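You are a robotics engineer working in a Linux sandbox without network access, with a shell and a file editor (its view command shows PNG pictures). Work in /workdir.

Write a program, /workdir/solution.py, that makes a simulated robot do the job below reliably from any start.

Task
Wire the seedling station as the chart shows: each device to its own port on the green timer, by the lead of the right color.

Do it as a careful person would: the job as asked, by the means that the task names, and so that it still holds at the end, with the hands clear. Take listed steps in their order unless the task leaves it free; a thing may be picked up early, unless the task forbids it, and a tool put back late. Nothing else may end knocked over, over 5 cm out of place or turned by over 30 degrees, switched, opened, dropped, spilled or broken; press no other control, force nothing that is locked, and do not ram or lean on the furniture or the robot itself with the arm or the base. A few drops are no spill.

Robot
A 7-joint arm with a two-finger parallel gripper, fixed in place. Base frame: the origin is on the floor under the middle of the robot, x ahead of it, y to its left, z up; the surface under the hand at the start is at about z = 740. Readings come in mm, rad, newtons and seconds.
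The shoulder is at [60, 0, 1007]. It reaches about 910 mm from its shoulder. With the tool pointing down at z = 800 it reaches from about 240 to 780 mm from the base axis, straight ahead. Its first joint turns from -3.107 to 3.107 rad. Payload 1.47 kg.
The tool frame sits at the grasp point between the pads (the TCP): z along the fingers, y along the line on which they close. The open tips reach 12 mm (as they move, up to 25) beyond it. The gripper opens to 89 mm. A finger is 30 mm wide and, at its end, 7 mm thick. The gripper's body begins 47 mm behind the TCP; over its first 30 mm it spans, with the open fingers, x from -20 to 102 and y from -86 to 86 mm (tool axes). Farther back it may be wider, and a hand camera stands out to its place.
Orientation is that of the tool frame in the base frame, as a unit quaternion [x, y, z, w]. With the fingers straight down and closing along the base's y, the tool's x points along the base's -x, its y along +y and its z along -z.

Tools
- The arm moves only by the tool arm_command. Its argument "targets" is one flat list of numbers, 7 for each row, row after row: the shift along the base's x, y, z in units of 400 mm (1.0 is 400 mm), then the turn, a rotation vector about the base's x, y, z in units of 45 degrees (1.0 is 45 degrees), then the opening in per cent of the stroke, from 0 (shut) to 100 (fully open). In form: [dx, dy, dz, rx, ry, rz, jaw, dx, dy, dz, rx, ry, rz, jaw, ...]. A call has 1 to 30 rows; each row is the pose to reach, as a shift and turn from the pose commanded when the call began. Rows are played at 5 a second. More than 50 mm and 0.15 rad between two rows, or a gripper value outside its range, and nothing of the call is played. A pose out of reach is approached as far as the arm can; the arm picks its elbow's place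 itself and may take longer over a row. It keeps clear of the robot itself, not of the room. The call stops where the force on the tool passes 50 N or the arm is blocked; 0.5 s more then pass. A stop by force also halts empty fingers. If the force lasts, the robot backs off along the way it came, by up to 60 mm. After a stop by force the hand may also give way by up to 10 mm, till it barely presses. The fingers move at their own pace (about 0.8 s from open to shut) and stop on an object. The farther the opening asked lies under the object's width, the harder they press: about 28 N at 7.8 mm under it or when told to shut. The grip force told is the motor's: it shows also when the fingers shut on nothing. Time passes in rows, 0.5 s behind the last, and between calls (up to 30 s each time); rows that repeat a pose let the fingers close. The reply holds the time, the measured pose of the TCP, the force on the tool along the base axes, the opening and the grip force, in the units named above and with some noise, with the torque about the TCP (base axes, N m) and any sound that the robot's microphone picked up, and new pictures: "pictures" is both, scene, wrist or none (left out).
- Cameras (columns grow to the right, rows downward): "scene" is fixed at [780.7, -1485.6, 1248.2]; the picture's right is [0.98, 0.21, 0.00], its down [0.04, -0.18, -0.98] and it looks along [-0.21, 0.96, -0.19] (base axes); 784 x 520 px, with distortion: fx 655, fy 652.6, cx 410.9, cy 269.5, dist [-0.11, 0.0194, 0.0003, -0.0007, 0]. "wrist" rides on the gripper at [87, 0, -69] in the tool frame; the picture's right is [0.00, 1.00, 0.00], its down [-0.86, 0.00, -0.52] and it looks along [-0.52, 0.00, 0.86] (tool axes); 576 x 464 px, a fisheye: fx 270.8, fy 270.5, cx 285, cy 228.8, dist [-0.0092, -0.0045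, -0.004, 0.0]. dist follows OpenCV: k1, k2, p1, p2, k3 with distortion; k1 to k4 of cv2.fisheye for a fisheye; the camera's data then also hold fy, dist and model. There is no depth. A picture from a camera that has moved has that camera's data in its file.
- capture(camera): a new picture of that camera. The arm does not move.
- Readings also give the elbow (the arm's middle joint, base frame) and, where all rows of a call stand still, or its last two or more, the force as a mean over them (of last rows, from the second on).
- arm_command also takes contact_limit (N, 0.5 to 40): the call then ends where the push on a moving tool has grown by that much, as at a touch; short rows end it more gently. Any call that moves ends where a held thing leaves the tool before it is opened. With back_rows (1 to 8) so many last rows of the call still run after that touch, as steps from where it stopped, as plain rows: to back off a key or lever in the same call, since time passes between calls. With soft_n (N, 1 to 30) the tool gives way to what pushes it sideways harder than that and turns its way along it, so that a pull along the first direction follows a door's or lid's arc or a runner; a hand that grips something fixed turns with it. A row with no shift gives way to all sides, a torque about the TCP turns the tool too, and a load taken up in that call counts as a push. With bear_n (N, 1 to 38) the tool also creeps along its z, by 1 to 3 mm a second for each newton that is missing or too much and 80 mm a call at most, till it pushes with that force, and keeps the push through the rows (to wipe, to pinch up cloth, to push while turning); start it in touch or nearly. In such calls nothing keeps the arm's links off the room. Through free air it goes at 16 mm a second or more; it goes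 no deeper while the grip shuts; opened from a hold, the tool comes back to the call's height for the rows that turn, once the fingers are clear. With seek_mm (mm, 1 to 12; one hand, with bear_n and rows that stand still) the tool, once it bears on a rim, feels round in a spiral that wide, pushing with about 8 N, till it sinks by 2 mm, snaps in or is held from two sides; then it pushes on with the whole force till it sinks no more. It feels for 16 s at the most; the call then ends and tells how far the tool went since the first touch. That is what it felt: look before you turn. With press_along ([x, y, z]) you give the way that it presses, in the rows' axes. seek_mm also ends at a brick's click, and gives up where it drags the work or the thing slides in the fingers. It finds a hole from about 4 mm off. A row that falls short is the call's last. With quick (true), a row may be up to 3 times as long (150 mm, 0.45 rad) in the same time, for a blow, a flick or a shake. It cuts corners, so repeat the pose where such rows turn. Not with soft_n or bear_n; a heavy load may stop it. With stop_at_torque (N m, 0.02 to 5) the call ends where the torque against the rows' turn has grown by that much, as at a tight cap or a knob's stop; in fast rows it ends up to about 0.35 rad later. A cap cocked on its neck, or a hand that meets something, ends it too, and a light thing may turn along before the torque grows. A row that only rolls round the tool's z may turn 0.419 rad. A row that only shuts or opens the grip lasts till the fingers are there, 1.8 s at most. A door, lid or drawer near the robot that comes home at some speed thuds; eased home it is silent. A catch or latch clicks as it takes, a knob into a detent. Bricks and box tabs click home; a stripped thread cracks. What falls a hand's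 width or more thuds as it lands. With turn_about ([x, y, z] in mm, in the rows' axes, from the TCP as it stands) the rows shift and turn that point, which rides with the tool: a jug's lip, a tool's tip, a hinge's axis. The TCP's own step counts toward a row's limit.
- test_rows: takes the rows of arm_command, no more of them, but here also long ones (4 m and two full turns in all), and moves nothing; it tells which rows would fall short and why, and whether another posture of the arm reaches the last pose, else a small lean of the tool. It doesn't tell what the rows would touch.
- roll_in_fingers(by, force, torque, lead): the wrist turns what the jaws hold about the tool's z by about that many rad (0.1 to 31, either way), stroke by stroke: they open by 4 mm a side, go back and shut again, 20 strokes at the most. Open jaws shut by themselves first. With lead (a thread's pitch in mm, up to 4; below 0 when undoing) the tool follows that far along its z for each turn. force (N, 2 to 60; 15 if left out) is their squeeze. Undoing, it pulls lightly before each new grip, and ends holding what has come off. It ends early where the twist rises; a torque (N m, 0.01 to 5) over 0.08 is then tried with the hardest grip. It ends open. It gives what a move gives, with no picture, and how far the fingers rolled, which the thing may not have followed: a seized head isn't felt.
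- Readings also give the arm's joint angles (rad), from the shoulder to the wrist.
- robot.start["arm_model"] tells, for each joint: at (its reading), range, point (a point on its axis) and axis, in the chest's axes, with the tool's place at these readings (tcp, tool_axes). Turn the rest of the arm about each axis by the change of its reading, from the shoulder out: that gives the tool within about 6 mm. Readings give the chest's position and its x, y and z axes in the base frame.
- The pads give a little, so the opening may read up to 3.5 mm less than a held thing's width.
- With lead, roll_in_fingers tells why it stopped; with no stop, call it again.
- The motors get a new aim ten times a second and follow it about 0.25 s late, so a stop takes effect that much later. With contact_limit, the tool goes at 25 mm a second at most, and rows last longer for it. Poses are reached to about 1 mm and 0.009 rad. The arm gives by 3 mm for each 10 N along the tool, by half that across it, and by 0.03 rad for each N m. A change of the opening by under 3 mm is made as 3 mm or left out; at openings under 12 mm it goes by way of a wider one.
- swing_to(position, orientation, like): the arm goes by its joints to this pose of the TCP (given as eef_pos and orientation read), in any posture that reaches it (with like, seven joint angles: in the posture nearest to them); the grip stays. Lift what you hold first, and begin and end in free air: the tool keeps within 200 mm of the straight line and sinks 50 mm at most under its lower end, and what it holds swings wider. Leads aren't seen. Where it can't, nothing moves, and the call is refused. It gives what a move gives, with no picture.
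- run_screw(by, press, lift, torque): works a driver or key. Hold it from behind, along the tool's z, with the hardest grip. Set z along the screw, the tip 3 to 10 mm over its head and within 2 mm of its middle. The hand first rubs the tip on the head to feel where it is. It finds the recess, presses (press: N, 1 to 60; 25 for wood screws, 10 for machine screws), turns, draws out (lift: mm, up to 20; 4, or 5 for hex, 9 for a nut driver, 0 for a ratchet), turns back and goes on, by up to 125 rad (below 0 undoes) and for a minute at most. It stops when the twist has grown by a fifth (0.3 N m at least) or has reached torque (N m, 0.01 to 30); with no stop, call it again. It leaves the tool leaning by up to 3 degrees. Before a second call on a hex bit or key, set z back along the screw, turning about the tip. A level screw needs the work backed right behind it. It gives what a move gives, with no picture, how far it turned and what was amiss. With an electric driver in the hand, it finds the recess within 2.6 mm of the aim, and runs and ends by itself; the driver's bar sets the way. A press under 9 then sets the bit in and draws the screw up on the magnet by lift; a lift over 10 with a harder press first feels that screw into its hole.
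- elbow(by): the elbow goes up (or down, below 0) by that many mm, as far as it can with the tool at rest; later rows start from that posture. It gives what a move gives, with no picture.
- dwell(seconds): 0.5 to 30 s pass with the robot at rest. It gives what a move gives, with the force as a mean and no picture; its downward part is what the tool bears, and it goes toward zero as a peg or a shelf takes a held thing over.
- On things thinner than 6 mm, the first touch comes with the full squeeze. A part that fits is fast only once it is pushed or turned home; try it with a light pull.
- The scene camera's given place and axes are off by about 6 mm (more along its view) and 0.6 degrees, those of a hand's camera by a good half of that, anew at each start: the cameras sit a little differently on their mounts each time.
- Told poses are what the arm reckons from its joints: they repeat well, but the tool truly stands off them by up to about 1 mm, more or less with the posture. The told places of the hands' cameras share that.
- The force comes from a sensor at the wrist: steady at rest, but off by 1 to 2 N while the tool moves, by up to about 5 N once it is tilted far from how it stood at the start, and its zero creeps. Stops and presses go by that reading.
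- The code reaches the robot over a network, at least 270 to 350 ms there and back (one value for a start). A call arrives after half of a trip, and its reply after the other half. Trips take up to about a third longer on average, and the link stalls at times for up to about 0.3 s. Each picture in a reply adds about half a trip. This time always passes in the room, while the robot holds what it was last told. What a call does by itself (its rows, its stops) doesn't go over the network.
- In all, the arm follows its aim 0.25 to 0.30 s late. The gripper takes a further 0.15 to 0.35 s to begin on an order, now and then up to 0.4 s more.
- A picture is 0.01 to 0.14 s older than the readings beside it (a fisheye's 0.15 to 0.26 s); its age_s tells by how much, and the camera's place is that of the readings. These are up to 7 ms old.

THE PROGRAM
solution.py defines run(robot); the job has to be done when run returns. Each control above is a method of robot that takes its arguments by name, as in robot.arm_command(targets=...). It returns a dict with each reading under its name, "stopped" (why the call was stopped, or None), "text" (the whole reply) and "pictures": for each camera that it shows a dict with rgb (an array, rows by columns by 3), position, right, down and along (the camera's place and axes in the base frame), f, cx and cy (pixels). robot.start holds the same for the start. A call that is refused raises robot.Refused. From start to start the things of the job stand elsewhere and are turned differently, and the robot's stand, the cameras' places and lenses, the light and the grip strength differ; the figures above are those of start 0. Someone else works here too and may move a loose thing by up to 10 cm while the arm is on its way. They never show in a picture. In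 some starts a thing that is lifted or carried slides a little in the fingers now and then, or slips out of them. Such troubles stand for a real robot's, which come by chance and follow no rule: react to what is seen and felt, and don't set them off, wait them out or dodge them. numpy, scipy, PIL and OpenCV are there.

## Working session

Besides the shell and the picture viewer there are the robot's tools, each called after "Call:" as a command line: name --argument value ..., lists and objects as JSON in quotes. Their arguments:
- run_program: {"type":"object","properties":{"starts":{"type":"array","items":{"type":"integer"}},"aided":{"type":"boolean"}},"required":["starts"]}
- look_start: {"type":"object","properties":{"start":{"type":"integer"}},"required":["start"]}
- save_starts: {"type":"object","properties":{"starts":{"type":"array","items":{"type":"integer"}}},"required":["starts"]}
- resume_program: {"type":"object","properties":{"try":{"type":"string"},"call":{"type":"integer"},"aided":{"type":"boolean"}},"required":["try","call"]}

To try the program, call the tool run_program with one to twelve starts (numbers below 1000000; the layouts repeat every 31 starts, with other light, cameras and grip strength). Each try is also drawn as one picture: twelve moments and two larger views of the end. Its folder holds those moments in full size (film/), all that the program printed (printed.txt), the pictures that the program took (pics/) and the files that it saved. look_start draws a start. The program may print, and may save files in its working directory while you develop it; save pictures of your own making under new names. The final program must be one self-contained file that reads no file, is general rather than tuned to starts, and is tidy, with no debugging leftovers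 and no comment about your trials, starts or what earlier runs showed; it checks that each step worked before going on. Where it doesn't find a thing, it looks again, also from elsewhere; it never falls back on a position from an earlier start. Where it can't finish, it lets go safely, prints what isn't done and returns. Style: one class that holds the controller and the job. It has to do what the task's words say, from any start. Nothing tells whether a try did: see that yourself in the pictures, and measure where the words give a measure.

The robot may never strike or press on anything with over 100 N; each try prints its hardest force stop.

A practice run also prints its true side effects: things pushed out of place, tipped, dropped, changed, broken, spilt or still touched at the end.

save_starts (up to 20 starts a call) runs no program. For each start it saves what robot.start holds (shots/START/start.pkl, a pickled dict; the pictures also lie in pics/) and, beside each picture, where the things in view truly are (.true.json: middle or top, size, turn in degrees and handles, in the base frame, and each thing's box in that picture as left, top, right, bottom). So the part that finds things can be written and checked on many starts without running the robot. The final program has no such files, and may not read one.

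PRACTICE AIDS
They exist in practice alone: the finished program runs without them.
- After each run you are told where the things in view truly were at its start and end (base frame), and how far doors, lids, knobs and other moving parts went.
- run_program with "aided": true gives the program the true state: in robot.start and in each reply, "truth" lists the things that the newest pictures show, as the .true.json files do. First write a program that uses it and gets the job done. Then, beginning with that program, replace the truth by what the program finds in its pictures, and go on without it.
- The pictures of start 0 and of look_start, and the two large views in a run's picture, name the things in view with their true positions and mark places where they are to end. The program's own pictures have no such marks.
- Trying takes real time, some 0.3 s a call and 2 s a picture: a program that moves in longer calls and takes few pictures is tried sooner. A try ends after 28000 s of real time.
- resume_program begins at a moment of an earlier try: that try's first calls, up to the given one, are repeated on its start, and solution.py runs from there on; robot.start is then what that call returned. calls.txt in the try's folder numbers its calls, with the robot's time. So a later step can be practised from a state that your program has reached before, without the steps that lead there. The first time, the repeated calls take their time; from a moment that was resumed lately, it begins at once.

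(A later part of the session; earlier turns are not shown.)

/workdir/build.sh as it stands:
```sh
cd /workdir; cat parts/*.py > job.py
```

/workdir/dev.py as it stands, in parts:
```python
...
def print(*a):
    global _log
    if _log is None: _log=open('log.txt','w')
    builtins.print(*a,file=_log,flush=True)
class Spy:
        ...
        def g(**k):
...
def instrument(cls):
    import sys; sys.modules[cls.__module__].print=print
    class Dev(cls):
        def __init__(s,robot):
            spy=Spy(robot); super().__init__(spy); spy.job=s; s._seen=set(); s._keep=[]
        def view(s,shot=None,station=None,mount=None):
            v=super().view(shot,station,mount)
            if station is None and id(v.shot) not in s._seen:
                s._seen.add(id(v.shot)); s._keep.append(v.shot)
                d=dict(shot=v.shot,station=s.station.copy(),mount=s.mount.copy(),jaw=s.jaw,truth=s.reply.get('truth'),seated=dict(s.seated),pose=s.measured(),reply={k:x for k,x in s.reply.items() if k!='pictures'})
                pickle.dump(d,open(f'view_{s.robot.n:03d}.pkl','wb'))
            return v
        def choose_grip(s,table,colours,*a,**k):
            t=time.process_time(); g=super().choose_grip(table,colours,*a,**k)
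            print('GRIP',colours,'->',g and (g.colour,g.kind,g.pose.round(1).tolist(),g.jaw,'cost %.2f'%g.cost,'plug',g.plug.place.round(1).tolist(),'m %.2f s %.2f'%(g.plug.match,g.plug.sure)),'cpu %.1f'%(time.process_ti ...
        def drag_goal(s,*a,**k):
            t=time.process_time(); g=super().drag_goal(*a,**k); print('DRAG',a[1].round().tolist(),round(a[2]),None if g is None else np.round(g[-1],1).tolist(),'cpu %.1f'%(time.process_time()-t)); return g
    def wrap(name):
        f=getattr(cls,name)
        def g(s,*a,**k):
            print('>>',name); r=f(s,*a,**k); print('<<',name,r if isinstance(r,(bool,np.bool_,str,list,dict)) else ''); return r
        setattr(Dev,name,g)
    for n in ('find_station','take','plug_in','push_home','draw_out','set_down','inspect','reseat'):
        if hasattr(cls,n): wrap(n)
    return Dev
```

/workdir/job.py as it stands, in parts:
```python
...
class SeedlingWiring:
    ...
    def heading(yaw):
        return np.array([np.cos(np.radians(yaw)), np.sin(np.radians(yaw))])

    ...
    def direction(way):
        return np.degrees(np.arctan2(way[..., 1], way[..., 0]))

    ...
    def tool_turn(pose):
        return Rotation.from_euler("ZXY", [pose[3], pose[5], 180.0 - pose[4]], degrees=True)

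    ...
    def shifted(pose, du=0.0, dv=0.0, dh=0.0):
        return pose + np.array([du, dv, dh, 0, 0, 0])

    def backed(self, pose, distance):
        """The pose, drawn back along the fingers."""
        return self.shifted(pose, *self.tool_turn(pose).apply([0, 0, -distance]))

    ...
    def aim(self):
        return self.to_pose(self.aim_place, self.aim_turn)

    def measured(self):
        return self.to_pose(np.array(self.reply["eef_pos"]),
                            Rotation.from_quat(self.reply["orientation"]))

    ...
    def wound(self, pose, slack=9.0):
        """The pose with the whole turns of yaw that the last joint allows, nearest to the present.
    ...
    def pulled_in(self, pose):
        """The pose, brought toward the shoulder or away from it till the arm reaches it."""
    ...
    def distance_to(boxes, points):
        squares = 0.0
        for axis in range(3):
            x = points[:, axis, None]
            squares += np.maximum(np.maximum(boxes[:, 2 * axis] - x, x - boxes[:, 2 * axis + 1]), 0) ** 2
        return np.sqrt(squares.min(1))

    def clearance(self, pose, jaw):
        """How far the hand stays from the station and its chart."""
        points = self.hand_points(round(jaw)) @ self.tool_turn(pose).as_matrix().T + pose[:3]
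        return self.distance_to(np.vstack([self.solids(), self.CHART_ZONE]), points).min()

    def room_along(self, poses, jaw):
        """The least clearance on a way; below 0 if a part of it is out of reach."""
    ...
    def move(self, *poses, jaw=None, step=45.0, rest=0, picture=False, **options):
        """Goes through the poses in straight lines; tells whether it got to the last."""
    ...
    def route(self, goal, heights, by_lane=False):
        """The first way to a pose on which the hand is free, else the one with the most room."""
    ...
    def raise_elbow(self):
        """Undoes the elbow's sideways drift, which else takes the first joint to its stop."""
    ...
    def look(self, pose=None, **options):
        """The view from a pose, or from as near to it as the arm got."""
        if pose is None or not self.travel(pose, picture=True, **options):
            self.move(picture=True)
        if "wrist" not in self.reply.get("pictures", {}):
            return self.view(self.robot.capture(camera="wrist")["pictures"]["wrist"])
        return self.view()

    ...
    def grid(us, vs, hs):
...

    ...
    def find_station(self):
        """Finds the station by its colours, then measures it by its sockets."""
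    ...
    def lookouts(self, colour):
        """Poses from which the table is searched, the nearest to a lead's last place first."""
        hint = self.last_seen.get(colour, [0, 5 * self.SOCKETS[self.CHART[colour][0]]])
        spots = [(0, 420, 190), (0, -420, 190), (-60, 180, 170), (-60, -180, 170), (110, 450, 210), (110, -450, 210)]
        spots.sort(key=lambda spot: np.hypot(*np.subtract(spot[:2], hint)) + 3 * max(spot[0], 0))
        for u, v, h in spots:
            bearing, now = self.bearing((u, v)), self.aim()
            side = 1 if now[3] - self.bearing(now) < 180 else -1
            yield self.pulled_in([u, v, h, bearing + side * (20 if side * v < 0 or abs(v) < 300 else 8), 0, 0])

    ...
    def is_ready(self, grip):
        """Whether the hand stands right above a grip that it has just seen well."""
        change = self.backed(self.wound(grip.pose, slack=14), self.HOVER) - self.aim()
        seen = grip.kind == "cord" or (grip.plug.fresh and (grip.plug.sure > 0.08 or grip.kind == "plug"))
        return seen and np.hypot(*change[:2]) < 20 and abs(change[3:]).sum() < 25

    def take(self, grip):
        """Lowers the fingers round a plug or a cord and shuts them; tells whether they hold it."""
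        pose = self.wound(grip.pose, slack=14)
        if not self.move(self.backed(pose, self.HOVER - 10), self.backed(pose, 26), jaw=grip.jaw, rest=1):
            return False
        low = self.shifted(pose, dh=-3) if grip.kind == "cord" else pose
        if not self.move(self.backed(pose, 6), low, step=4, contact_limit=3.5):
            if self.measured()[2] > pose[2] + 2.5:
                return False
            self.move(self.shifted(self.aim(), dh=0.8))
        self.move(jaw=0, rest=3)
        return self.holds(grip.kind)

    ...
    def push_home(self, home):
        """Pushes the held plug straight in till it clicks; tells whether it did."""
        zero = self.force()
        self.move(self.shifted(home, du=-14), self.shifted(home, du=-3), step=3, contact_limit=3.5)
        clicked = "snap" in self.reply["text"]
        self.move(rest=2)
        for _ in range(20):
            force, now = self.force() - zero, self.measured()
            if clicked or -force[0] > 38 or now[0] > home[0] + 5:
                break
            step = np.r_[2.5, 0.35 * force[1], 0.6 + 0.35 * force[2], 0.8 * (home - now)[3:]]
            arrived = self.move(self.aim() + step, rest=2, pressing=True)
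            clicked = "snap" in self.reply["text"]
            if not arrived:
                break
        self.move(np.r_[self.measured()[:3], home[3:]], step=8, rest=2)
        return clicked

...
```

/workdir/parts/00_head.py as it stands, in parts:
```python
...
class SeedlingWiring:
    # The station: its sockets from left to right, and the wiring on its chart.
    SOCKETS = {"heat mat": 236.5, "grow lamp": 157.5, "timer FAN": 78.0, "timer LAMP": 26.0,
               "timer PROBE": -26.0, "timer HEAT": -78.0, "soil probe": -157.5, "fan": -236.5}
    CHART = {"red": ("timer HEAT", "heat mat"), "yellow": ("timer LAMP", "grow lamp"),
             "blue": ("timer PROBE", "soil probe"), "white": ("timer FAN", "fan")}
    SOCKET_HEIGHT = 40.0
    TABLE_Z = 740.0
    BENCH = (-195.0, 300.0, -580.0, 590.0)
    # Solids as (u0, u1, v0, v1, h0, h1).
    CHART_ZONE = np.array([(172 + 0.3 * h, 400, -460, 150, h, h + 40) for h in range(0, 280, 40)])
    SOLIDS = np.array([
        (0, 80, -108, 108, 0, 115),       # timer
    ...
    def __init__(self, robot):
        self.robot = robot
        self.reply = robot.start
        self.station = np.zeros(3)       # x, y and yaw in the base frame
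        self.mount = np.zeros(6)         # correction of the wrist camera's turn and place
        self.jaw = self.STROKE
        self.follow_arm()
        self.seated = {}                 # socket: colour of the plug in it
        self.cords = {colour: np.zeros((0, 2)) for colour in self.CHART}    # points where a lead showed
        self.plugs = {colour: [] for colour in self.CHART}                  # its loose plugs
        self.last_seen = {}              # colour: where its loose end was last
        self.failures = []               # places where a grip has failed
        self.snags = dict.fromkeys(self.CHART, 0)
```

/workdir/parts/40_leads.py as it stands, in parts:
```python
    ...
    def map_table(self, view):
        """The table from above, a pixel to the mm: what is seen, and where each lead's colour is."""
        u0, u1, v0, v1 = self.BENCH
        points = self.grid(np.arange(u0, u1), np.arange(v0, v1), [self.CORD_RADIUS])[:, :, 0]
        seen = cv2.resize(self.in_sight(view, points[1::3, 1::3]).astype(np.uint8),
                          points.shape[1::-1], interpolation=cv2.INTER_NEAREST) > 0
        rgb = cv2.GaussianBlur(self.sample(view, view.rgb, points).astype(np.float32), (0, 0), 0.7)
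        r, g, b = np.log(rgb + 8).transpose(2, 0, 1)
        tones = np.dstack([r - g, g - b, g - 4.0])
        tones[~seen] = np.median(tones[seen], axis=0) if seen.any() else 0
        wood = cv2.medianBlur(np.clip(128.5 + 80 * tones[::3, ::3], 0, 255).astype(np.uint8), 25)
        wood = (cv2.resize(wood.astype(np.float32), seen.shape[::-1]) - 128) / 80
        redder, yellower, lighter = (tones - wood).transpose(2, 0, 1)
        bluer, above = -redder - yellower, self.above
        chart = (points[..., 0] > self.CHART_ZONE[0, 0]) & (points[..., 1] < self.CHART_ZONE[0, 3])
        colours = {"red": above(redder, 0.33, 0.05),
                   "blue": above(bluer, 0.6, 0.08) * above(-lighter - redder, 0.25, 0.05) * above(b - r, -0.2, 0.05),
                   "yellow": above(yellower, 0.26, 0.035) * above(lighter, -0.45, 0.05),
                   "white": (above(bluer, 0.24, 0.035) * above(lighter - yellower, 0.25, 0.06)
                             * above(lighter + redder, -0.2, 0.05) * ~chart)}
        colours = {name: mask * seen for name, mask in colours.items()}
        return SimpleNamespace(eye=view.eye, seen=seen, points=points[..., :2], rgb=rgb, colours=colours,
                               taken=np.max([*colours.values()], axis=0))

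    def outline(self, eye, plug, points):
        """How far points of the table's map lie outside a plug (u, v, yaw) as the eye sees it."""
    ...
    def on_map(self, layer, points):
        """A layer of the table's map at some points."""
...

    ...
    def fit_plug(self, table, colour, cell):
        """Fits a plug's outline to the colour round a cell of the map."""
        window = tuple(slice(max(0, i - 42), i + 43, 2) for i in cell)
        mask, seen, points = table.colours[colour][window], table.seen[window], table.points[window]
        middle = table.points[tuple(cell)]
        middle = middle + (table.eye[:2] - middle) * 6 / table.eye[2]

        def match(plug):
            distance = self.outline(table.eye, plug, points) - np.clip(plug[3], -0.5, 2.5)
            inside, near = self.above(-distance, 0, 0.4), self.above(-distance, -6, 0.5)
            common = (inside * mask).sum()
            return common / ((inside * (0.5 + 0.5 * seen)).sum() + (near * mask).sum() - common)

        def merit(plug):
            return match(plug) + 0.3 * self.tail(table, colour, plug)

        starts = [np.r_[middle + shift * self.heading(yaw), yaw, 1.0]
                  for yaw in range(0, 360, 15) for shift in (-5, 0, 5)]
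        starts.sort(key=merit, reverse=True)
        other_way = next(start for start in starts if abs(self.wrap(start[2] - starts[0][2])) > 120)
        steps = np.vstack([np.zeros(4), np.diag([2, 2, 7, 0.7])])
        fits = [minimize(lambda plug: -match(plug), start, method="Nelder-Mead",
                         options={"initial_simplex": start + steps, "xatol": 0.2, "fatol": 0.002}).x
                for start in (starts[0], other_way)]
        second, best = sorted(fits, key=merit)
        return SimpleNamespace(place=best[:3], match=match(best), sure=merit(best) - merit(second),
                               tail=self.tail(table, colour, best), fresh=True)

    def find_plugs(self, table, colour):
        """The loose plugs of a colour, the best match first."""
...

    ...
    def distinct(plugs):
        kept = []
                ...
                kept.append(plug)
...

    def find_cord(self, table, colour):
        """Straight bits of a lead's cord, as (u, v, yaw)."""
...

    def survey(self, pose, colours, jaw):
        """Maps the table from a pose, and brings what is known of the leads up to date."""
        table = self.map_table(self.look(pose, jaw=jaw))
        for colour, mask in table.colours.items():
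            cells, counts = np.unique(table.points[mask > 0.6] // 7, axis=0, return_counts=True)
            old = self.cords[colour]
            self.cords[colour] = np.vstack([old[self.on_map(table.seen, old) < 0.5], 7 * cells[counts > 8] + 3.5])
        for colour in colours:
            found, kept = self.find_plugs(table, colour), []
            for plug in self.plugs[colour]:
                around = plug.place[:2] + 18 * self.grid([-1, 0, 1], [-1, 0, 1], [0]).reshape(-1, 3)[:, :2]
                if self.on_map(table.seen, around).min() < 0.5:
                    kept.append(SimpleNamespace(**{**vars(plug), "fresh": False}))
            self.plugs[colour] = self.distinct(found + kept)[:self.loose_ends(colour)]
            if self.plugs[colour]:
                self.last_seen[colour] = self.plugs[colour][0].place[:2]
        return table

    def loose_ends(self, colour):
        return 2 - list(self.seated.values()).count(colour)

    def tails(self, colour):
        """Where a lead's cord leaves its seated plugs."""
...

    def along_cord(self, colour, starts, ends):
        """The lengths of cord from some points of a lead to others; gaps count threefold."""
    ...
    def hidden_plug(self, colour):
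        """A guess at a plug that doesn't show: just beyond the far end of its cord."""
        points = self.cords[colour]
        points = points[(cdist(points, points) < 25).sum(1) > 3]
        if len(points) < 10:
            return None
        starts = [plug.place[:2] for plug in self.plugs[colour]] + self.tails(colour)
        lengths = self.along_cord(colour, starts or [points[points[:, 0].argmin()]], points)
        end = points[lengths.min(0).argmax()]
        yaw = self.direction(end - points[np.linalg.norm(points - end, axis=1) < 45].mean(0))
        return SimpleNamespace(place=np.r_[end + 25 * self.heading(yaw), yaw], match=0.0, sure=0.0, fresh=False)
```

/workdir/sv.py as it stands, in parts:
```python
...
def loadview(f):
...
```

View /workdir/v/a.jpg

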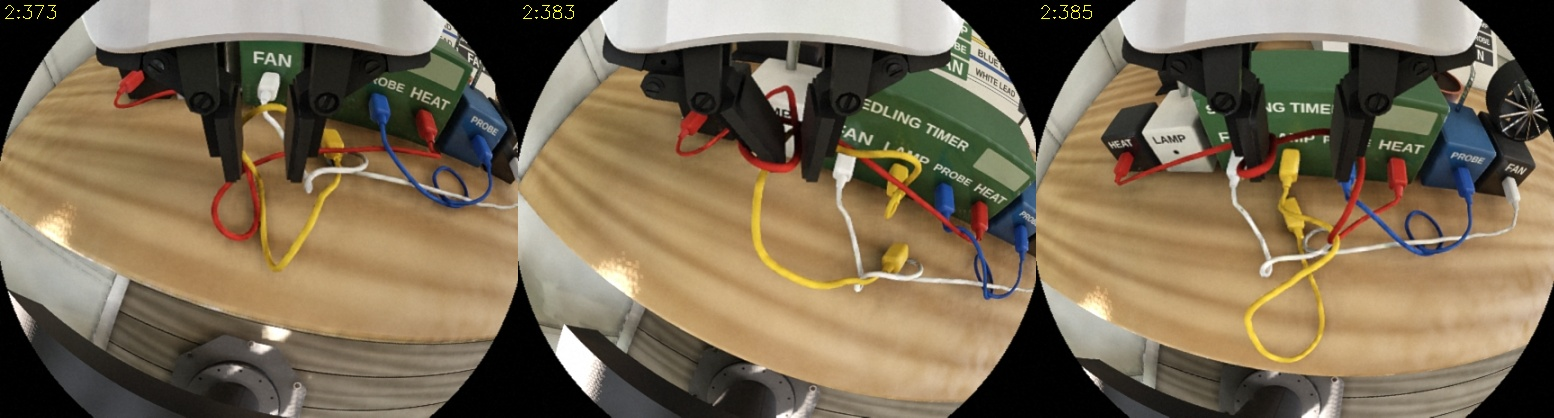

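```bash
cd /workdir && cp -r parts parts_v2 && cat > parts/50_grips.py <<'E'
    # ------------------------------------------------------------------ choosing a grip

    def tip_height(self, pose, jaw):
        """The grip point's height when, turned as in a pose, the finger tips touch the table."""
        slope = abs(self.tool_turn(pose).as_matrix()[2])
        return slope @ [15, jaw / 2 + 7, self.TIP_DEPTH - self.GRIP_DEPTH]

    def grip_pose(self, point, turn, jaw, lift):
        """The pose of a grip with the tips that far off the table, and the hand's room on the way to it."""
        pose = np.r_[point, 0, turn]
        pose[2] = self.tip_height(pose, jaw) + lift
        way = (pose, self.backed(pose, self.HOVER / 2), self.backed(pose, self.HOVER))
        room = np.inf if all(map(self.in_reach, way[::2])) else 0.0
        for step in way:
            room = room and min(room, self.clearance(step, jaw))
        return pose, room

    def direct_pose(self, place, jaw=28.0, lift=1.2):
        """The best way to hold a plug (u, v, yaw) for plugging it in, as (cost, pose), or None."""
        point = place[:2] - self.SETBACK * self.heading(place[2])
        for tilt in (self.TILT, 15.0, 20.0):
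            pose, room = self.grip_pose(point, (place[2], tilt, 0), jaw, lift)
            if room > 5:
                return (tilt - self.TILT) / 10 + 10 / room, pose
        return None

    def footprint(self, point, yaw, jaw):
        """Points of the table, a mm apart, over which the fingers land and shut."""
        along = self.heading(yaw)
        local = self.grid(np.arange(-16, 17), np.arange(-jaw / 2 - 7.5, jaw / 2 + 8), [0]).reshape(-1, 3)[:, :2]
        return point + local @ [along, [-along[1], along[0]]]

    def clutter(self, table, plug, point, yaw, jaw):
        """What else lies under the fingers at a plug, in sq. mm: flat on the table, and as high as the plug."""
        points = self.footprint(point, yaw, jaw)
        distance = self.outline(table.eye, plug.place, points)
        taken, thick, own = (self.on_map(layer, points) > 0.6
                             for layer in (table.taken, table.thick, table.colours[plug.colour]))
        across = self.on_map(table.taken - table.colours[plug.colour], points) > 0.8
        return (taken & (distance > 3.5)).sum(), (thick & (distance > 3.5)).sum() + (across & (distance < -3)).sum()

    def new_grip(self, kind, plug, pose, jaw, cost, leash=0.0):
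        """A grip, whose cost includes the way to it and its earlier failures."""
        change = self.backed(self.wound(pose), self.HOVER) - self.aim()
        way = np.hypot(*change[:2]) + 0.5 * abs(change[3:]).sum()
        cost += min(way / 20, 1.2 + way / 600)
        for failed, weight in self.failures:
            if (failed.kind == kind and np.hypot(*(pose - failed.pose)[:2]) < (30 if kind == "cord" else 10)
                    and abs(self.wrap(2 * (pose - failed.pose)[3])) < 40):
                cost += weight
        return SimpleNamespace(kind=kind, plug=plug, pose=pose, jaw=jaw, cost=cost, leash=leash, way=None)

    def direct_grips(self, table, plug):
        """Grips from which a plug can go straight into a socket. The tips stay above cords that lie by it."""
        point = plug.place[:2] - self.SETBACK * self.heading(plug.place[2])
        for jaw in (32.0, 26.0, 21.0) if plug.match > 0.62 else ():
            flat, high = self.clutter(table, plug, point, plug.place[2], jaw)
            found = high < 15 and self.direct_pose(plug.place, jaw, 1.2 if flat < 8 else 4.8)
            if found:
                cost = found[0] + (32 - jaw) / 12 + 0.8 * (flat >= 8) + 5 * (0.85 - plug.match)
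                yield self.new_grip("direct", plug, found[1], jaw, cost)

    def plug_grips(self, table, plug, thorough):
        """Grips that serve only to move a plug: by one end, askew, or leaning away from the station."""
        leans = sorted((abs(tilt) / 30 + abs(roll) / 10, tilt, roll)
                       for tilt, roll in product(range(-24, 25, 6), repeat=2))
        holds = [(0, 0), (0, -25), (0, 25), (0, -50), (0, 50), (-18, 0), (18, 0)]
        for (shift, skew), back in product(holds, (0, 180)) if plug.match > 0.6 else ():
            point = plug.place[:2] + shift * self.heading(plug.place[2])
            yaw, jaw = plug.place[2] + skew + back, 26.0 + abs(skew) / 2
            flat, high = self.clutter(table, plug, point, yaw, jaw)
            for cost, tilt, roll in leans if high < (60 if thorough else 15) else ():
                if abs(roll) + abs(skew) / 4 + 12 * (flat >= 8) > 25:
                    continue
                pose, room = self.grip_pose(point, (yaw, tilt, roll), jaw, 0.8 if flat < 8 else 4.5)
                if room > (3 if thorough else 6):
                    cost += 4 + abs(skew) / 25 + abs(shift) / 15 + high / 20 + (flat >= 8) + 12 / room
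                    yield self.new_grip("plug", plug, pose, jaw, cost)
                    break

    def cord_grips(self, table, plugs, thorough):
        """Grips on a cord, by which its plugs can be drawn into the open."""
        colour = plugs[0].colour
        bits = self.find_cord(table, colour)
        leashes = self.along_cord(colour, [plug.place[:2] for plug in plugs], bits[:, :2])
        for bit, index, leash in zip(bits, leashes.argmin(0), leashes.min(0)):
            aloft = any(np.hypot(*(bit[:2] - tail)) < 70 for tail in self.tails(colour))
            if aloft or not 50 < leash < self.lead_length(colour) - 120:
                continue
            for skew, lean in product((0, -35, 35), (0, 10, 20)):
                jaw = 22.0 + abs(skew) / 2.5
                points = self.footprint(bit[:2], bit[2] + skew, jaw)
                beside = abs((points - bit[:2]) @ self.heading(bit[2] + 90)) > 7
                clutter = (self.on_map(table.taken, points[beside]) > 0.6).sum()
                options = []
                for back, tilt in product((0, 180), {lean, -lean}) if clutter < (150 if thorough else 12) else ():
                    pose, room = self.grip_pose(bit[:2], (bit[2] + skew + back, tilt, 0), jaw, 0.0)
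                    if room > 6:
                        cost = 6 + abs(leash - 70) / 100 + abs(skew) / 30 + lean / 10 + 12 / room + clutter / 30
                        options.append(self.new_grip("cord", plugs[index], pose, jaw, cost, leash))
                yield from options
                if options:
                    break

    def choose_grip(self, table, colour, thorough):
        """The best grip on a lead, with the way to move it unless it serves to plug it in; or None."""
        plugs = list(self.plugs)
        guess = len(plugs) < self.loose_ends(colour) and self.hidden_plug(colour)
        if guess and (thorough or (guess.place[0] > 30 and abs(guess.place[1]) < 325)):
            plugs.append(guess)
        cornered = [plug for plug in plugs if not self.direct_pose(plug.place)]
        grips = [grip for plug in plugs for grip in self.direct_grips(table, plug)]
        for grip in grips:
            # The other plug is better drawn out of a corner first, while its cord lies in the open.
            others = [plug for plug in plugs if plug is not grip.plug]
            grip.cost += 2.5 * any(abs(plug.place[1]) < abs(grip.plug.place[1]) for plug in others)
            grip.cost += max(0, 16 - 4 * self.drags) * any(plug is other for plug in others for other in cornered)
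        if plugs and min([grip.cost for grip in grips], default=np.inf) > 6:
            helps = [grip for plug in plugs for grip in self.plug_grips(table, plug, thorough)]
            helps += self.cord_grips(table, plugs, thorough)
            for plug, kind in product(plugs, ("plug", "cord")):
                alike = [grip for grip in helps if grip.plug is plug and grip.kind == kind]
                if alike:
                    grip = min(alike, key=lambda grip: grip.cost)
                    cost, grip.way = self.plan_drag(grip, [other for other in plugs if other is not plug])
                    grip.cost += cost
                    grips += [grip] if grip.way else []
        return min(grips, key=lambda grip: grip.cost, default=None)

    def trail(self, start, goals, place, leash):
        """Where a plug (u, v, yaw) ends that trails behind the hand, and how much it rubs along the station."""
        places, rubs = np.tile(place[:2], (len(goals), 1)), np.zeros(len(goals))
        for share in np.linspace(0, 1, 21)[1:]:
            cord = places - (start[:2] + share * (goals - start[:2])) + 1e-6
            places = places - cord * np.maximum(0, 1 - leash / np.linalg.norm(cord, axis=1))[:, None]
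            rubs += np.maximum(0, 20 - self.distance_to(self.SOLIDS, np.c_[places, np.full(len(places), 5)]))
        if leash:
            return np.c_[places, self.direction(places - goals)], rubs
        yaw = place[2] + self.wrap(2 * (start[3] - place[2])) / 2
        return np.c_[places, np.full(len(places), yaw)], rubs

    def plan_drag(self, grip, others):
        """How to move a grip so that its plug, and the lead's other one, lie in the open: (cost, way)."""
        start, place, colour = self.wound(grip.pose), grip.plug.place, grip.plug.colour
        goals = self.grid(np.arange(-200, 130, 25), np.arange(-550, 551, 25), [0]).reshape(-1, 3)[:, :2]
        lengths = np.linalg.norm(goals - start[:2], axis=1)
        keep = (lengths > 30) & (lengths < 300)
        for tail in self.tails(colour):
            slack = max(np.hypot(*(start[:2] - tail)) + 20, self.lead_length(colour) - grip.leash - 130)
            keep &= np.linalg.norm(goals - tail, axis=1) < slack
        goals, lengths = goals[keep], lengths[keep]

        span = place[:2] - start[:2]
        ends, rubs = self.trail(start, goals, place, min(grip.leash, 1.1 * np.hypot(*span)))
        turns = self.wrap(ends[:, 2] - self.direction(span)) * (grip.leash > 0)
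        cords = np.vstack([(1e4, 0), *(self.cords[other] for other in self.CHART if other != colour)])
        own = np.vstack([(1e4, 0), self.cords[colour]])
        costs = (lengths / 200 + rubs / 60 + abs(turns) / 90
                 + np.maximum(0, 30 - cdist(ends[:, :2], cords).min(1)) / 12
                 + np.maximum(0, 25 - cdist(ends[:, :2], own).min(1)) / 12 * (grip.leash == 0)
                 + np.maximum(0, 25 - cdist((goals + start[:2]) / 2, cords).min(1)) / 30
                 + np.maximum(0, 45 - np.linalg.norm(ends[:, :2] - place[:2], axis=1)) / 10
                 + np.maximum(0, self.BENCH[0] + 75 - ends[:, 0]) / 8
                 + np.maximum(0, abs(ends[:, 1]) - 520) / 8)
        outcomes = [ends]
        for other in others:
            # A lead is stiff: held near its bend, it moves as a whole, and its plugs close up.
            whole = grip.leash > 0.2 * self.lead_length(colour)
            reach = 1.05 * np.hypot(*(other.place[:2] - start[:2]))
            outcomes.append(self.trail(start, goals, other.place, reach)[0] if whole
                            else np.tile(other.place, (len(goals), 1)))
            gaps = np.linalg.norm((outcomes[-1] - ends)[:, :2], axis=1)
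            across = self.heading((self.direction(span) if grip.leash else place[2]) + 90)
            toward = (goals - start[:2]) @ across * np.sign((other.place - place)[:2] @ across)
            costs += np.maximum(0, (30 if whole else 55) - gaps) / 6 + np.maximum(0, toward) / 50

        @lru_cache(maxsize=None)
        def is_cornered(*cell):
            return not self.direct_pose(np.multiply(cell, (8, 8, 12)))

        best = (np.inf, None)
        lifted = self.backed(start, max(0.0, self.DRAG_HEIGHT - start[2]))
        errors = np.array([(0, 0, 0), (20, 0, 15), (20, 0, -15), (0, 20, 0), (0, -20, 0)])
        for i in np.argsort(costs):
            if costs[i] >= best[0]:
                break
            goal = np.r_[goals[i], lifted[2], start[3] + turns[i], start[4], 0]
            goal[3] = np.clip(goal[3], self.bearing(goal), self.bearing(goal) + 360)
            cost = costs[i] + sum(weight * is_cornered(*np.round(end / (8, 8, 12)))
                                  for weight, outcome in zip((1.2, 0.6), outcomes) for end in outcome[i] + errors)
            halfway = np.r_[(lifted[:4] + goal[:4]) / 2, lifted[4:]]
            way = [lifted, halfway, goal, self.shifted(goal, dh=8 - goal[2])]
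            if cost < best[0] and self.room_along(way, 32.0) > min(6, self.clearance(lifted, 32.0) - 1):
                best = (cost, way[:3])
        return best

E
cat > parts/60_handling.py <<'E'
    # ------------------------------------------------------------------ handling

    def holds(self, kind):
        low, high = {"direct": (14.0, 17.5), "plug": (6.0, 30.0), "cord": (0.6, 10.0)}[kind]
        return low < self.reply["opening"] < high

    def lookouts(self, colour):
        """Poses from which the table is searched, the nearest to a lead's last place first."""
        hint = self.last_seen.get(colour, [0, 400 * np.sign(self.SOCKETS[self.CHART[colour][0]])])
        spots = [(0, 420, 190), (0, -420, 190), (-60, 180, 170), (-60, -180, 170), (110, 450, 210), (110, -450, 210)]
        spots.sort(key=lambda spot: np.hypot(*np.subtract(spot[:2], hint)) + 3 * max(spot[0], 0))
        for u, v, h in spots:
            bearing, now = self.bearing((u, v)), self.aim()
            side = 1 if now[3] - self.bearing(now) < 180 else -1
            yield self.pulled_in([u, v, h, bearing + side * (20 if side * v < 0 or abs(v) < 300 else 8), 0, 0])

    def find_grip(self, colour):
        """Looks for a lead, then again from just above the best grip on it; None if there is none."""
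        self.plugs, self.cords[colour] = [], np.zeros((0, 2))
        for thorough in (False, True):
            for lookout in self.lookouts(colour):
                self.raise_elbow()
                grip = self.choose_grip(self.survey(lookout, colour, self.STROKE), colour, thorough)
                for _ in range(5):
                    if not grip:
                        break
                    table = self.survey(self.backed(grip.pose, self.HOVER), colour, grip.jaw)
                    earlier, grip = grip, self.choose_grip(table, colour, thorough)
                    if grip and self.is_ready(grip):
                        return grip
                    self.failures.append((earlier, 1.5))
        return None

    def is_ready(self, grip):
        """Whether the hand stands right above a grip that it has just seen well."""
        change = self.backed(self.wound(grip.pose, slack=14), self.HOVER) - self.aim()
        seen = grip.kind == "cord" or (grip.plug.fresh and (grip.plug.sure > 0.08 or grip.kind == "plug"))
        return seen and np.hypot(*change[:2]) < 25 and abs(change[3:]).sum() < 30

    def lower(self, pose):
        """Eases the fingers down to a pose, or to just over what they touch; tells how far above it they are."""
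        if not self.move(pose, step=4, contact_limit=3.5):
            self.move(self.shifted(self.aim(), dh=0.8))
        return self.measured()[2] - pose[2]

    def take(self, grip):
        """Lowers the fingers round a plug or a cord and shuts them; tells whether they hold it."""
        pose = self.wound(grip.pose, slack=14)
        if not self.move(self.backed(pose, self.HOVER - 10), self.backed(pose, 26), jaw=grip.jaw, rest=1):
            return False
        if grip.kind == "cord":
            landed = self.lower(self.shifted(pose, dh=-3)) < 6.5
        else:
            landed = self.lower(pose) + pose[2] < self.tip_height(pose, grip.jaw) + 8
        if landed:
            self.move(jaw=0, rest=3)
        return landed and self.holds(grip.kind)

    def let_go(self, jaw=30.0):
        """Opens the fingers and draws them clear. A cord that clings to them is wiped off."""
        if self.jaw < jaw:
            self.move(jaw=jaw, rest=2)
        low = self.aim()
        for opening in (self.jaw, 10.0, 45.0):
            if self.move(self.pulled_in(self.backed(low, self.HOVER)), jaw=opening, step=15, contact_limit=4):
                break
            self.move(self.backed(low, 20), step=15)

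    def haul(self, way, limit):
        """Takes what is held along a way; tells whether it got there. If the cord catches, it gives it slack."""
        passed = [self.aim()]
        for pose in way:
            if not self.move(pose, step=25, contact_limit=limit):
                back = next((p for p in passed[::-1] if np.linalg.norm((p - self.aim())[:3]) > 40), passed[0])
                share = min(1.0, 50 / (np.linalg.norm((back - self.aim())[:3]) + 1e-6))
                self.move(self.aim() + share * (back - self.aim()), step=15)
                return False
            passed.append(pose)
        return True

    def set_down(self):
        """Lowers what the fingers hold onto the table, right below."""
        pose = self.aim()
        pose[2] = self.tip_height(pose, 30.0) + 1.5
        if self.reply["opening"] > 0.6 and self.room_along([self.aim(), pose], 30.0) > 2:
            self.move(pose, step=8, contact_limit=3.5)

    def lay_aside(self, colour):
        """Lays the held plug on a bare spot of the table, and keeps hold of it."""
        self.survey(None, colour, 0)
        plug = SimpleNamespace(place=self.aim()[[0, 1, 3]], colour=colour)
        way = self.plan_drag(SimpleNamespace(pose=self.aim(), plug=plug, leash=0.0), [])[1]
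        arrived = bool(way) and self.haul(way, 6)
        self.set_down()
        return arrived

    def grip_anew(self):
        """Lets the plug in the fingers settle flat on the table, and grips it again."""
        pose = self.aim()
        pose[2] = self.tip_height(pose, 21.0) + 1.2
        self.move(jaw=21.0, rest=2)
        landed = self.lower(pose) < 6
        self.move(jaw=0, rest=3)
        return landed and self.holds("direct")

    def push_home(self, home):
        """Pushes the held plug straight in till it clicks; tells whether it did."""
        zero = self.force()
        self.move(self.shifted(home, du=-14), self.shifted(home, du=-3), step=3, contact_limit=3.5)
        clicked = "snap" in self.reply["text"]
        self.move(rest=2)
        for _ in range(14):
            force, now = self.force() - zero, self.measured()
            if clicked or -force[0] > 36 or now[0] > home[0] + 5:
                break
            step = np.r_[2.5, 0.35 * force[1], 0.6 + 0.35 * force[2], 0.8 * (home - now)[3:]]
            arrived = self.move(self.aim() + step, rest=2, pressing=True)
            clicked = "snap" in self.reply["text"]
            if not arrived:
                break
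        self.move(np.r_[self.measured()[:3], home[3:]], step=8, rest=2)
        return clicked

    def carry(self, front):
        """Carries the held plug to a pose before a socket, higher each time that its lead catches."""
        for heights in ((70, 110, 170), (170,), (250,)):
            if self.haul(self.route(front, heights, by_lane=True), 7) or not self.holds("direct"):
                return self.holds("direct")
        return False

    def plug_in(self, colour):
        """Takes the held plug to the nearer of its free sockets and plugs it in, or lays it down."""
        free = [name for name in self.CHART[colour] if name not in self.seated]
        name = min(free, key=lambda name: abs(self.SOCKETS[name] - self.aim()[1]))
        for last_try in (False, True):
            held = self.measured()
            height = self.SOCKET_HEIGHT + held[2] - self.PLUG_WIDTH / 2
            home = self.wound(np.array([-15 - self.SETBACK, self.SOCKETS[name], height, 0, held[4], 0]))
            front = self.shifted(home, du=-26)
            arrived = self.carry(front)
            if arrived:
                self.move(front, rest=3, picture=True)
                self.view()
                if self.holds("direct") and self.push_home(home):
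                    self.seated[name] = colour
                    self.let_go(28.0)
                    return True
                self.move(self.shifted(self.aim(), du=-35), step=5, contact_limit=30)
            self.last_seen[colour] = self.aim()[:2]
            if not (self.holds("plug") and self.lay_aside(colour) and arrived and not last_try and self.grip_anew()):
                break
        self.let_go()
        return False

E
cat > parts/70_job.py <<'E'
    # ------------------------------------------------------------------ the job

    def wire(self, colour):
        """Plugs in the loose ends of a lead."""
        self.failures, self.drags = [], 0
        for _ in range(10):
            grip = self.loose_ends(colour) and self.find_grip(colour)
            if not grip:
                break
            if not self.take(grip):
                self.failures.append((grip, 4.0))
                self.let_go(grip.jaw)
            elif grip.kind == "direct":
                self.plug_in(colour)
            else:
                self.drags += 1
                self.failures.append((grip, 1.5 if self.haul(grip.way, 6) else 4.0))
                self.set_down()
                self.let_go()

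    def work(self):
        if not self.find_station():
            print("Not done: the station was not found.")
            return
        for colour in self.CHART:
            self.wire(colour)
        for v in (160, 0, -160):
            self.look(self.pulled_in([-40, v, 140, self.bearing([-40, v]) + 22, 0, 0]), jaw=self.STROKE)
        print(self.seated)
E
python - <<'E'
p='parts/00_head.py'; s=open(p).read()
s=s.replace('''    CHART = {"red": ("timer HEAT", "heat mat"), "yellow": ("timer LAMP", "grow lamp"),''','''    CHART = {"yellow": ("timer LAMP", "grow lamp"), "red": ("timer HEAT", "heat mat"),''')
s=s.replace('''        self.plugs = {colour: [] for colour in self.CHART}                  # its loose plugs
        self.last_seen = {}              # colour: where its loose end was last
        self.failures = []               # places where a grip has failed
        self.snags = dict.fromkeys(self.CHART, 0)
''','''        self.last_seen = {}              # colour: where its loose end was last
        self.plugs = []                  # the loose plugs of the lead in work
        self.failures = []               # grips on it that came to nothing, each with a weight
        self.drags = 0                   # how often it has been moved
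''')
open(p,'w').write(s)
p='parts/40_leads.py'; s=open(p).read()
s=s.replace('''        return SimpleNamespace(eye=view.eye, seen=seen, points=points[..., :2], rgb=rgb, colours=colours,
                               taken=np.max([*colours.values()], axis=0))''','''        disc = cv2.getStructuringElement(cv2.MORPH_ELLIPSE, (13, 13))
        thick = [cv2.morphologyEx(mask, cv2.MORPH_OPEN, disc) for mask in colours.values()]
        return SimpleNamespace(eye=view.eye, seen=seen, points=points[..., :2], rgb=rgb, colours=colours,
                               taken=np.max([*colours.values()], axis=0), thick=np.max(thick, axis=0))''')
s=s.replace("return SimpleNamespace(place=best[:3], match=match(best), sure=merit(best) - merit(second),","return SimpleNamespace(colour=colour, place=best[:3], match=match(best), sure=merit(best) - merit(second),")
a=s.index("    def survey("); b=s.index("    def loose_ends")
s=s[:a]+'''    def survey(self, pose, colour, jaw):
        """Maps the table from a pose, and brings what is known of the cords and of a lead's plugs up to date."""
        table = self.map_table(self.look(pose, jaw=jaw))
        for name, mask in table.colours.items():
            cells, counts = np.unique(table.points[mask > 0.6] // 7, axis=0, return_counts=True)
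            old = self.cords[name]
            self.cords[name] = np.vstack([old[self.on_map(table.seen, old) < 0.5], 7 * cells[counts > 8] + 3.5])
        around = 18 * self.grid([-1, 0, 1], [-1, 0, 1], [0]).reshape(-1, 3)[:, :2]
        unseen = [SimpleNamespace(**{**vars(plug), "fresh": False}) for plug in self.plugs
                  if self.on_map(table.seen, plug.place[:2] + around).min() < 0.5]
        self.plugs = self.distinct(self.find_plugs(table, colour) + unseen)[:self.loose_ends(colour)]
        if self.plugs:
            self.last_seen[colour] = self.plugs[0].place[:2]
        return table

    def lead_length(self, colour):
        port, device = self.CHART[colour]
        return abs(self.SOCKETS[port] - self.SOCKETS[device]) + 270

'''+s[b:]
s=s.replace("for plug in self.plugs[colour]] + self.tails","for plug in self.plugs] + self.tails")
s=s.replace("return SimpleNamespace(place=np.r_[end + 25 * self.heading(yaw), yaw], match=0.0, sure=0.0, fresh=False)","return SimpleNamespace(colour=colour, place=np.r_[end + 25 * self.heading(yaw), yaw], match=0.0, fresh=False)")
open(p,'w').write(s)
p='dev.py'; s=open(p).read()
a=s.index("        def choose_grip"); b=s.index("    def wrap(name)")
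s=s[:a]+'''        def choose_grip(s,table,colour,*a,**k):
            t=time.process_time(); g=super().choose_grip(table,colour,*a,**k)
            print('GRIP',colour,'->',g and (colour,g.kind,g.pose.round(1).tolist(),g.jaw,'cost %.1f'%g.cost,'plug',g.plug.place.round(1).tolist(),'m%.2f s%.2f'%(g.plug.match,getattr(g.plug,'sure',0)))+((round(g.leash),'to',g.way[-1][[0,1,3]].round().tolist()) if g.way else ()),'cpu %.1f'%(time.process_time()-t),[p.place.round().tolist()+[round(float(p.match),2)] for p in s.plugs]); return g
'''+s[b:]
s=s.replace("'draw_out','set_down','inspect','reseat'","'lay_aside','grip_anew','set_down','inspect','reseat'")
open(p,'w').write(s)
E
cat > tg.py <<'E'
import glob,numpy as np,time,sys
from sv import loadview
def plan(f,col,thorough=False):
    j,v,d=loadview(f); j.look=lambda *a,**k:v
    t=time.time(); T=j.survey(None,col,0); g=j.choose_grip(T,col,thorough)
    r=lambda x:str(np.round(x).astype(int).tolist()).replace(' ','')
    print(f[5:].replace('view_','').replace('.pkl',''),col,*[r(p.place) for p in j.plugs],'->',*((g.kind,r(g.pose),g.jaw,'c%.1f'%g.cost,r(g.plug.place),round(g.leash),g.way and r(g.way[-1][[0,1,3]])) if g else (None,)),'%.1fs'%(time.time()-t))
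if __name__=='__main__':
  for col in ('red','yellow'):
    for D in sorted(glob.glob('runs/00[78]*')):
      for f in sorted(glob.glob(D+'/view*'))[-4::2]:
        if (loadview(f)[1].eye[1]<0)==(col=='red'): plan(f,col)
  plan('runs/009_start0/view_067.pkl','red'); plan('runs/009_start4/view_048.pkl','red')
  plan('runs/011_start10/view_045.pkl','red'); plan('runs/011_start21/view_129.pkl','yellow'); plan('runs/011_start0/view_281.pkl','yellow')
E
sh build.sh; python tg.py
```

```text
007_start0/007 red [103,-360,3] [101,-313,5] -> plug [103,-360,5,3,0,0] 26.0 c9.3 [103,-360,3] 0 [75,-400,3] 1.9s
007_start17/007 red [131,-330,-4] [133,-283,-3] -> cord [-42,-355,5,17,0,0] 22.0 c10.5 [131,-330,-4] 177 [-150,-475,40] 1.6s
007_start19/007 red -> cord [-70,-362,5,340,0,0] 22.0 c12.9 [107,-254,38] 232 [-200,-475,-15] 0.5s
007_start2/010 red [123,-276,339] -> cord [4,-366,5,35,0,0] 22.0 c9.7 [123,-276,339] 164 [-100,-450,36] 0.7s
008_start1/007 red [177,-306,346] [166,-352,346] -> cord [-28,-355,5,2,0,0] 22.0 c10.1 [166,-352,346] 198 [-150,-450,21] 1.6s
008_start10/007 red [176,-291,20] [186,-339,16] -> cord [12,-408,5,21,0,0] 22.0 c9.8 [186,-339,16] 187 [-175,-500,24] 1.3s
008_start14/007 red [84,-360,334] [105,-317,335] -> cord [-56,-341,5,11,0,0] 22.0 c9.2 [84,-360,334] 145 [-200,-325,12] 1.4s
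008_start16/007 red [114,-318,333] [136,-276,334] -> None 1.3s
008_start20/010 red [142,-296,14] [131,-249,15] -> cord [-42,-362,5,19,0,0] 22.0 c10.1 [142,-296,14] 197 [-175,-450,26] 1.8s
008_start21/007 red [126,-363,-4] [129,-316,-4] -> plug [126,-363,7,-4,6,0] 26.0 c9.6 [126,-363,-4] 0 [100,-400,-4] 1.8s
008_start22/007 red [124,-270,-12] -> cord [13,-365,5,40,0,0] 22.0 c9.9 [124,-270,-12] 162 [-50,-475,50] 0.7s
008_start25/007 red [129,-248,-6] [125,-295,-4] -> cord [-42,-362,5,24,0,0] 22.0 c9.8 [125,-295,-4] 189 [-200,-425,23] 1.3s
008_start26/007 red [186,-372,29] -> cord [41,-406,5,4,0,0] 22.0 c8.7 [186,-372,29] 152 [-25,-400,-3] 0.6s
008_start29/007 red [216,-256,3] -> cord [-41,-346,5,103,0,0] 22.0 c11.4 [216,-256,3] 286 [-175,-525,121] 1.0s
008_start4/007 red [125,-288,11] [132,-335,10] -> cord [-28,-366,5,15,0,0] 22.0 c10.1 [132,-335,10] 164 [-150,-400,18] 1.4s
008_start5/007 red [133,-270,13] -> cord [-71,-308,5,10,0,0] 22.0 c10.7 [133,-270,13] 210 [-125,-500,46] 0.8s
007_start0/010 yellow [108,333,338] [94,288,331] -> plug [108,333,8,338,12,0] 26.0 c10.1 [108,333,338] 0 [25,350,338] 1.6s
007_start17/010 yellow [153,297,15] [136,343,21] -> plug [136,343,5,21,0,0] 26.0 c9.0 [136,343,21] 0 [100,375,381] 1.4s
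007_start19/010 yellow [-9,333,328] [-31,295,322] -> direct [-35,299,8,322,10,0] 32.0 c2.1 [-31,295,322] 0 None 0.4s
007_start2/007 yellow [103,334,9] [112,287,8] -> cord [-26,338,5,346,0,0] 22.0 c9.5 [103,334,9] 132 [-175,350,344] 1.9s
008_start1/010 yellow [7,366,332] [-16,324,332] -> direct [-21,327,8,332,10,0] 32.0 c2.0 [-16,324,332] 0 None 0.4s
008_start10/010 yellow [135,337,35] [162,297,29] -> plug [135,337,8,215,-12,0] 26.0 c10.9 [135,337,35] 0 [-50,325,215] 2.7s
008_start14/010 yellow [105,319,-2] [105,367,1] -> direct [99,319,8,-2,10,0] 32.0 c2.5 [105,319,-2] 0 None 0.4s
008_start16/010 yellow [96,301,16] [81,347,18] -> plug [81,347,5,18,0,0] 26.0 c8.0 [81,347,18] 0 [50,400,378] 1.4s
008_start20/007 yellow [157,347,330] [134,306,334] -> direct [128,309,8,334,10,0] 32.0 c2.6 [134,306,334] 0 None 0.4s
008_start21/010 yellow [47,378,9] [55,330,8] -> plug [55,330,7,8,0,-6] 26.0 c8.0 [55,330,8] 0 [100,350,368] 1.0s
008_start22/010 yellow [142,302,24] [120,344,24] -> plug [120,344,5,204,0,0] 26.0 c9.3 [120,344,24] 0 [75,375,204] 2.3s
008_start25/010 yellow [-35,337,3] [-31,289,0] -> direct [-37,289,8,0,10,0] 32.0 c2.4 [-31,289,0] 0 None 0.4s
008_start26/010 yellow [139,341,30] [164,299,24] -> plug [139,341,7,5,6,0] 38.5 c10.4 [139,341,30] 0 [100,375,365] 2.6s
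008_start29/010 yellow [157,311,350] [154,359,349] -> direct [151,312,8,350,10,0] 32.0 c2.1 [157,311,350] 0 None 0.4s
008_start4/010 yellow [141,349,13] [154,302,9] -> plug [154,302,8,189,-12,0] 26.0 c9.4 [154,302,9] 0 [75,375,189] 2.0s
008_start5/010 yellow [97,321,349] [89,274,348] -> cord [-9,352,5,341,0,0] 22.0 c9.3 [97,321,349] 112 [-125,375,344] 2.1s
009_start0/067 red [97,-313,-7] -> plug [114,-315,9,-7,0,12] 26.0 c9.6 [97,-313,-7] 0 [100,-400,-7] 0.9s
009_start4/048 red [99,-315,352] [62,-334,322] -> plug [76,-345,9,502,6,-6] 26.0 c12.0 [62,-334,322] 0 [75,-400,142] 1.7s
011_start10/045 red [57,-386,16] -> direct [51,-388,12,16,10,0] 32.0 c1.2 [57,-386,16] 0 None 0.4s
011_start21/129 yellow [44,379,10] [52,333,11] -> plug [52,333,7,11,0,-6] 26.0 c7.8 [52,333,11] 0 [100,350,371] 0.9s
011_start0/281 yellow [-96,180,60] -> direct [-99,175,12,60,10,0] 32.0 c2.9 [-96,180,60] 0 None 0.6s
```

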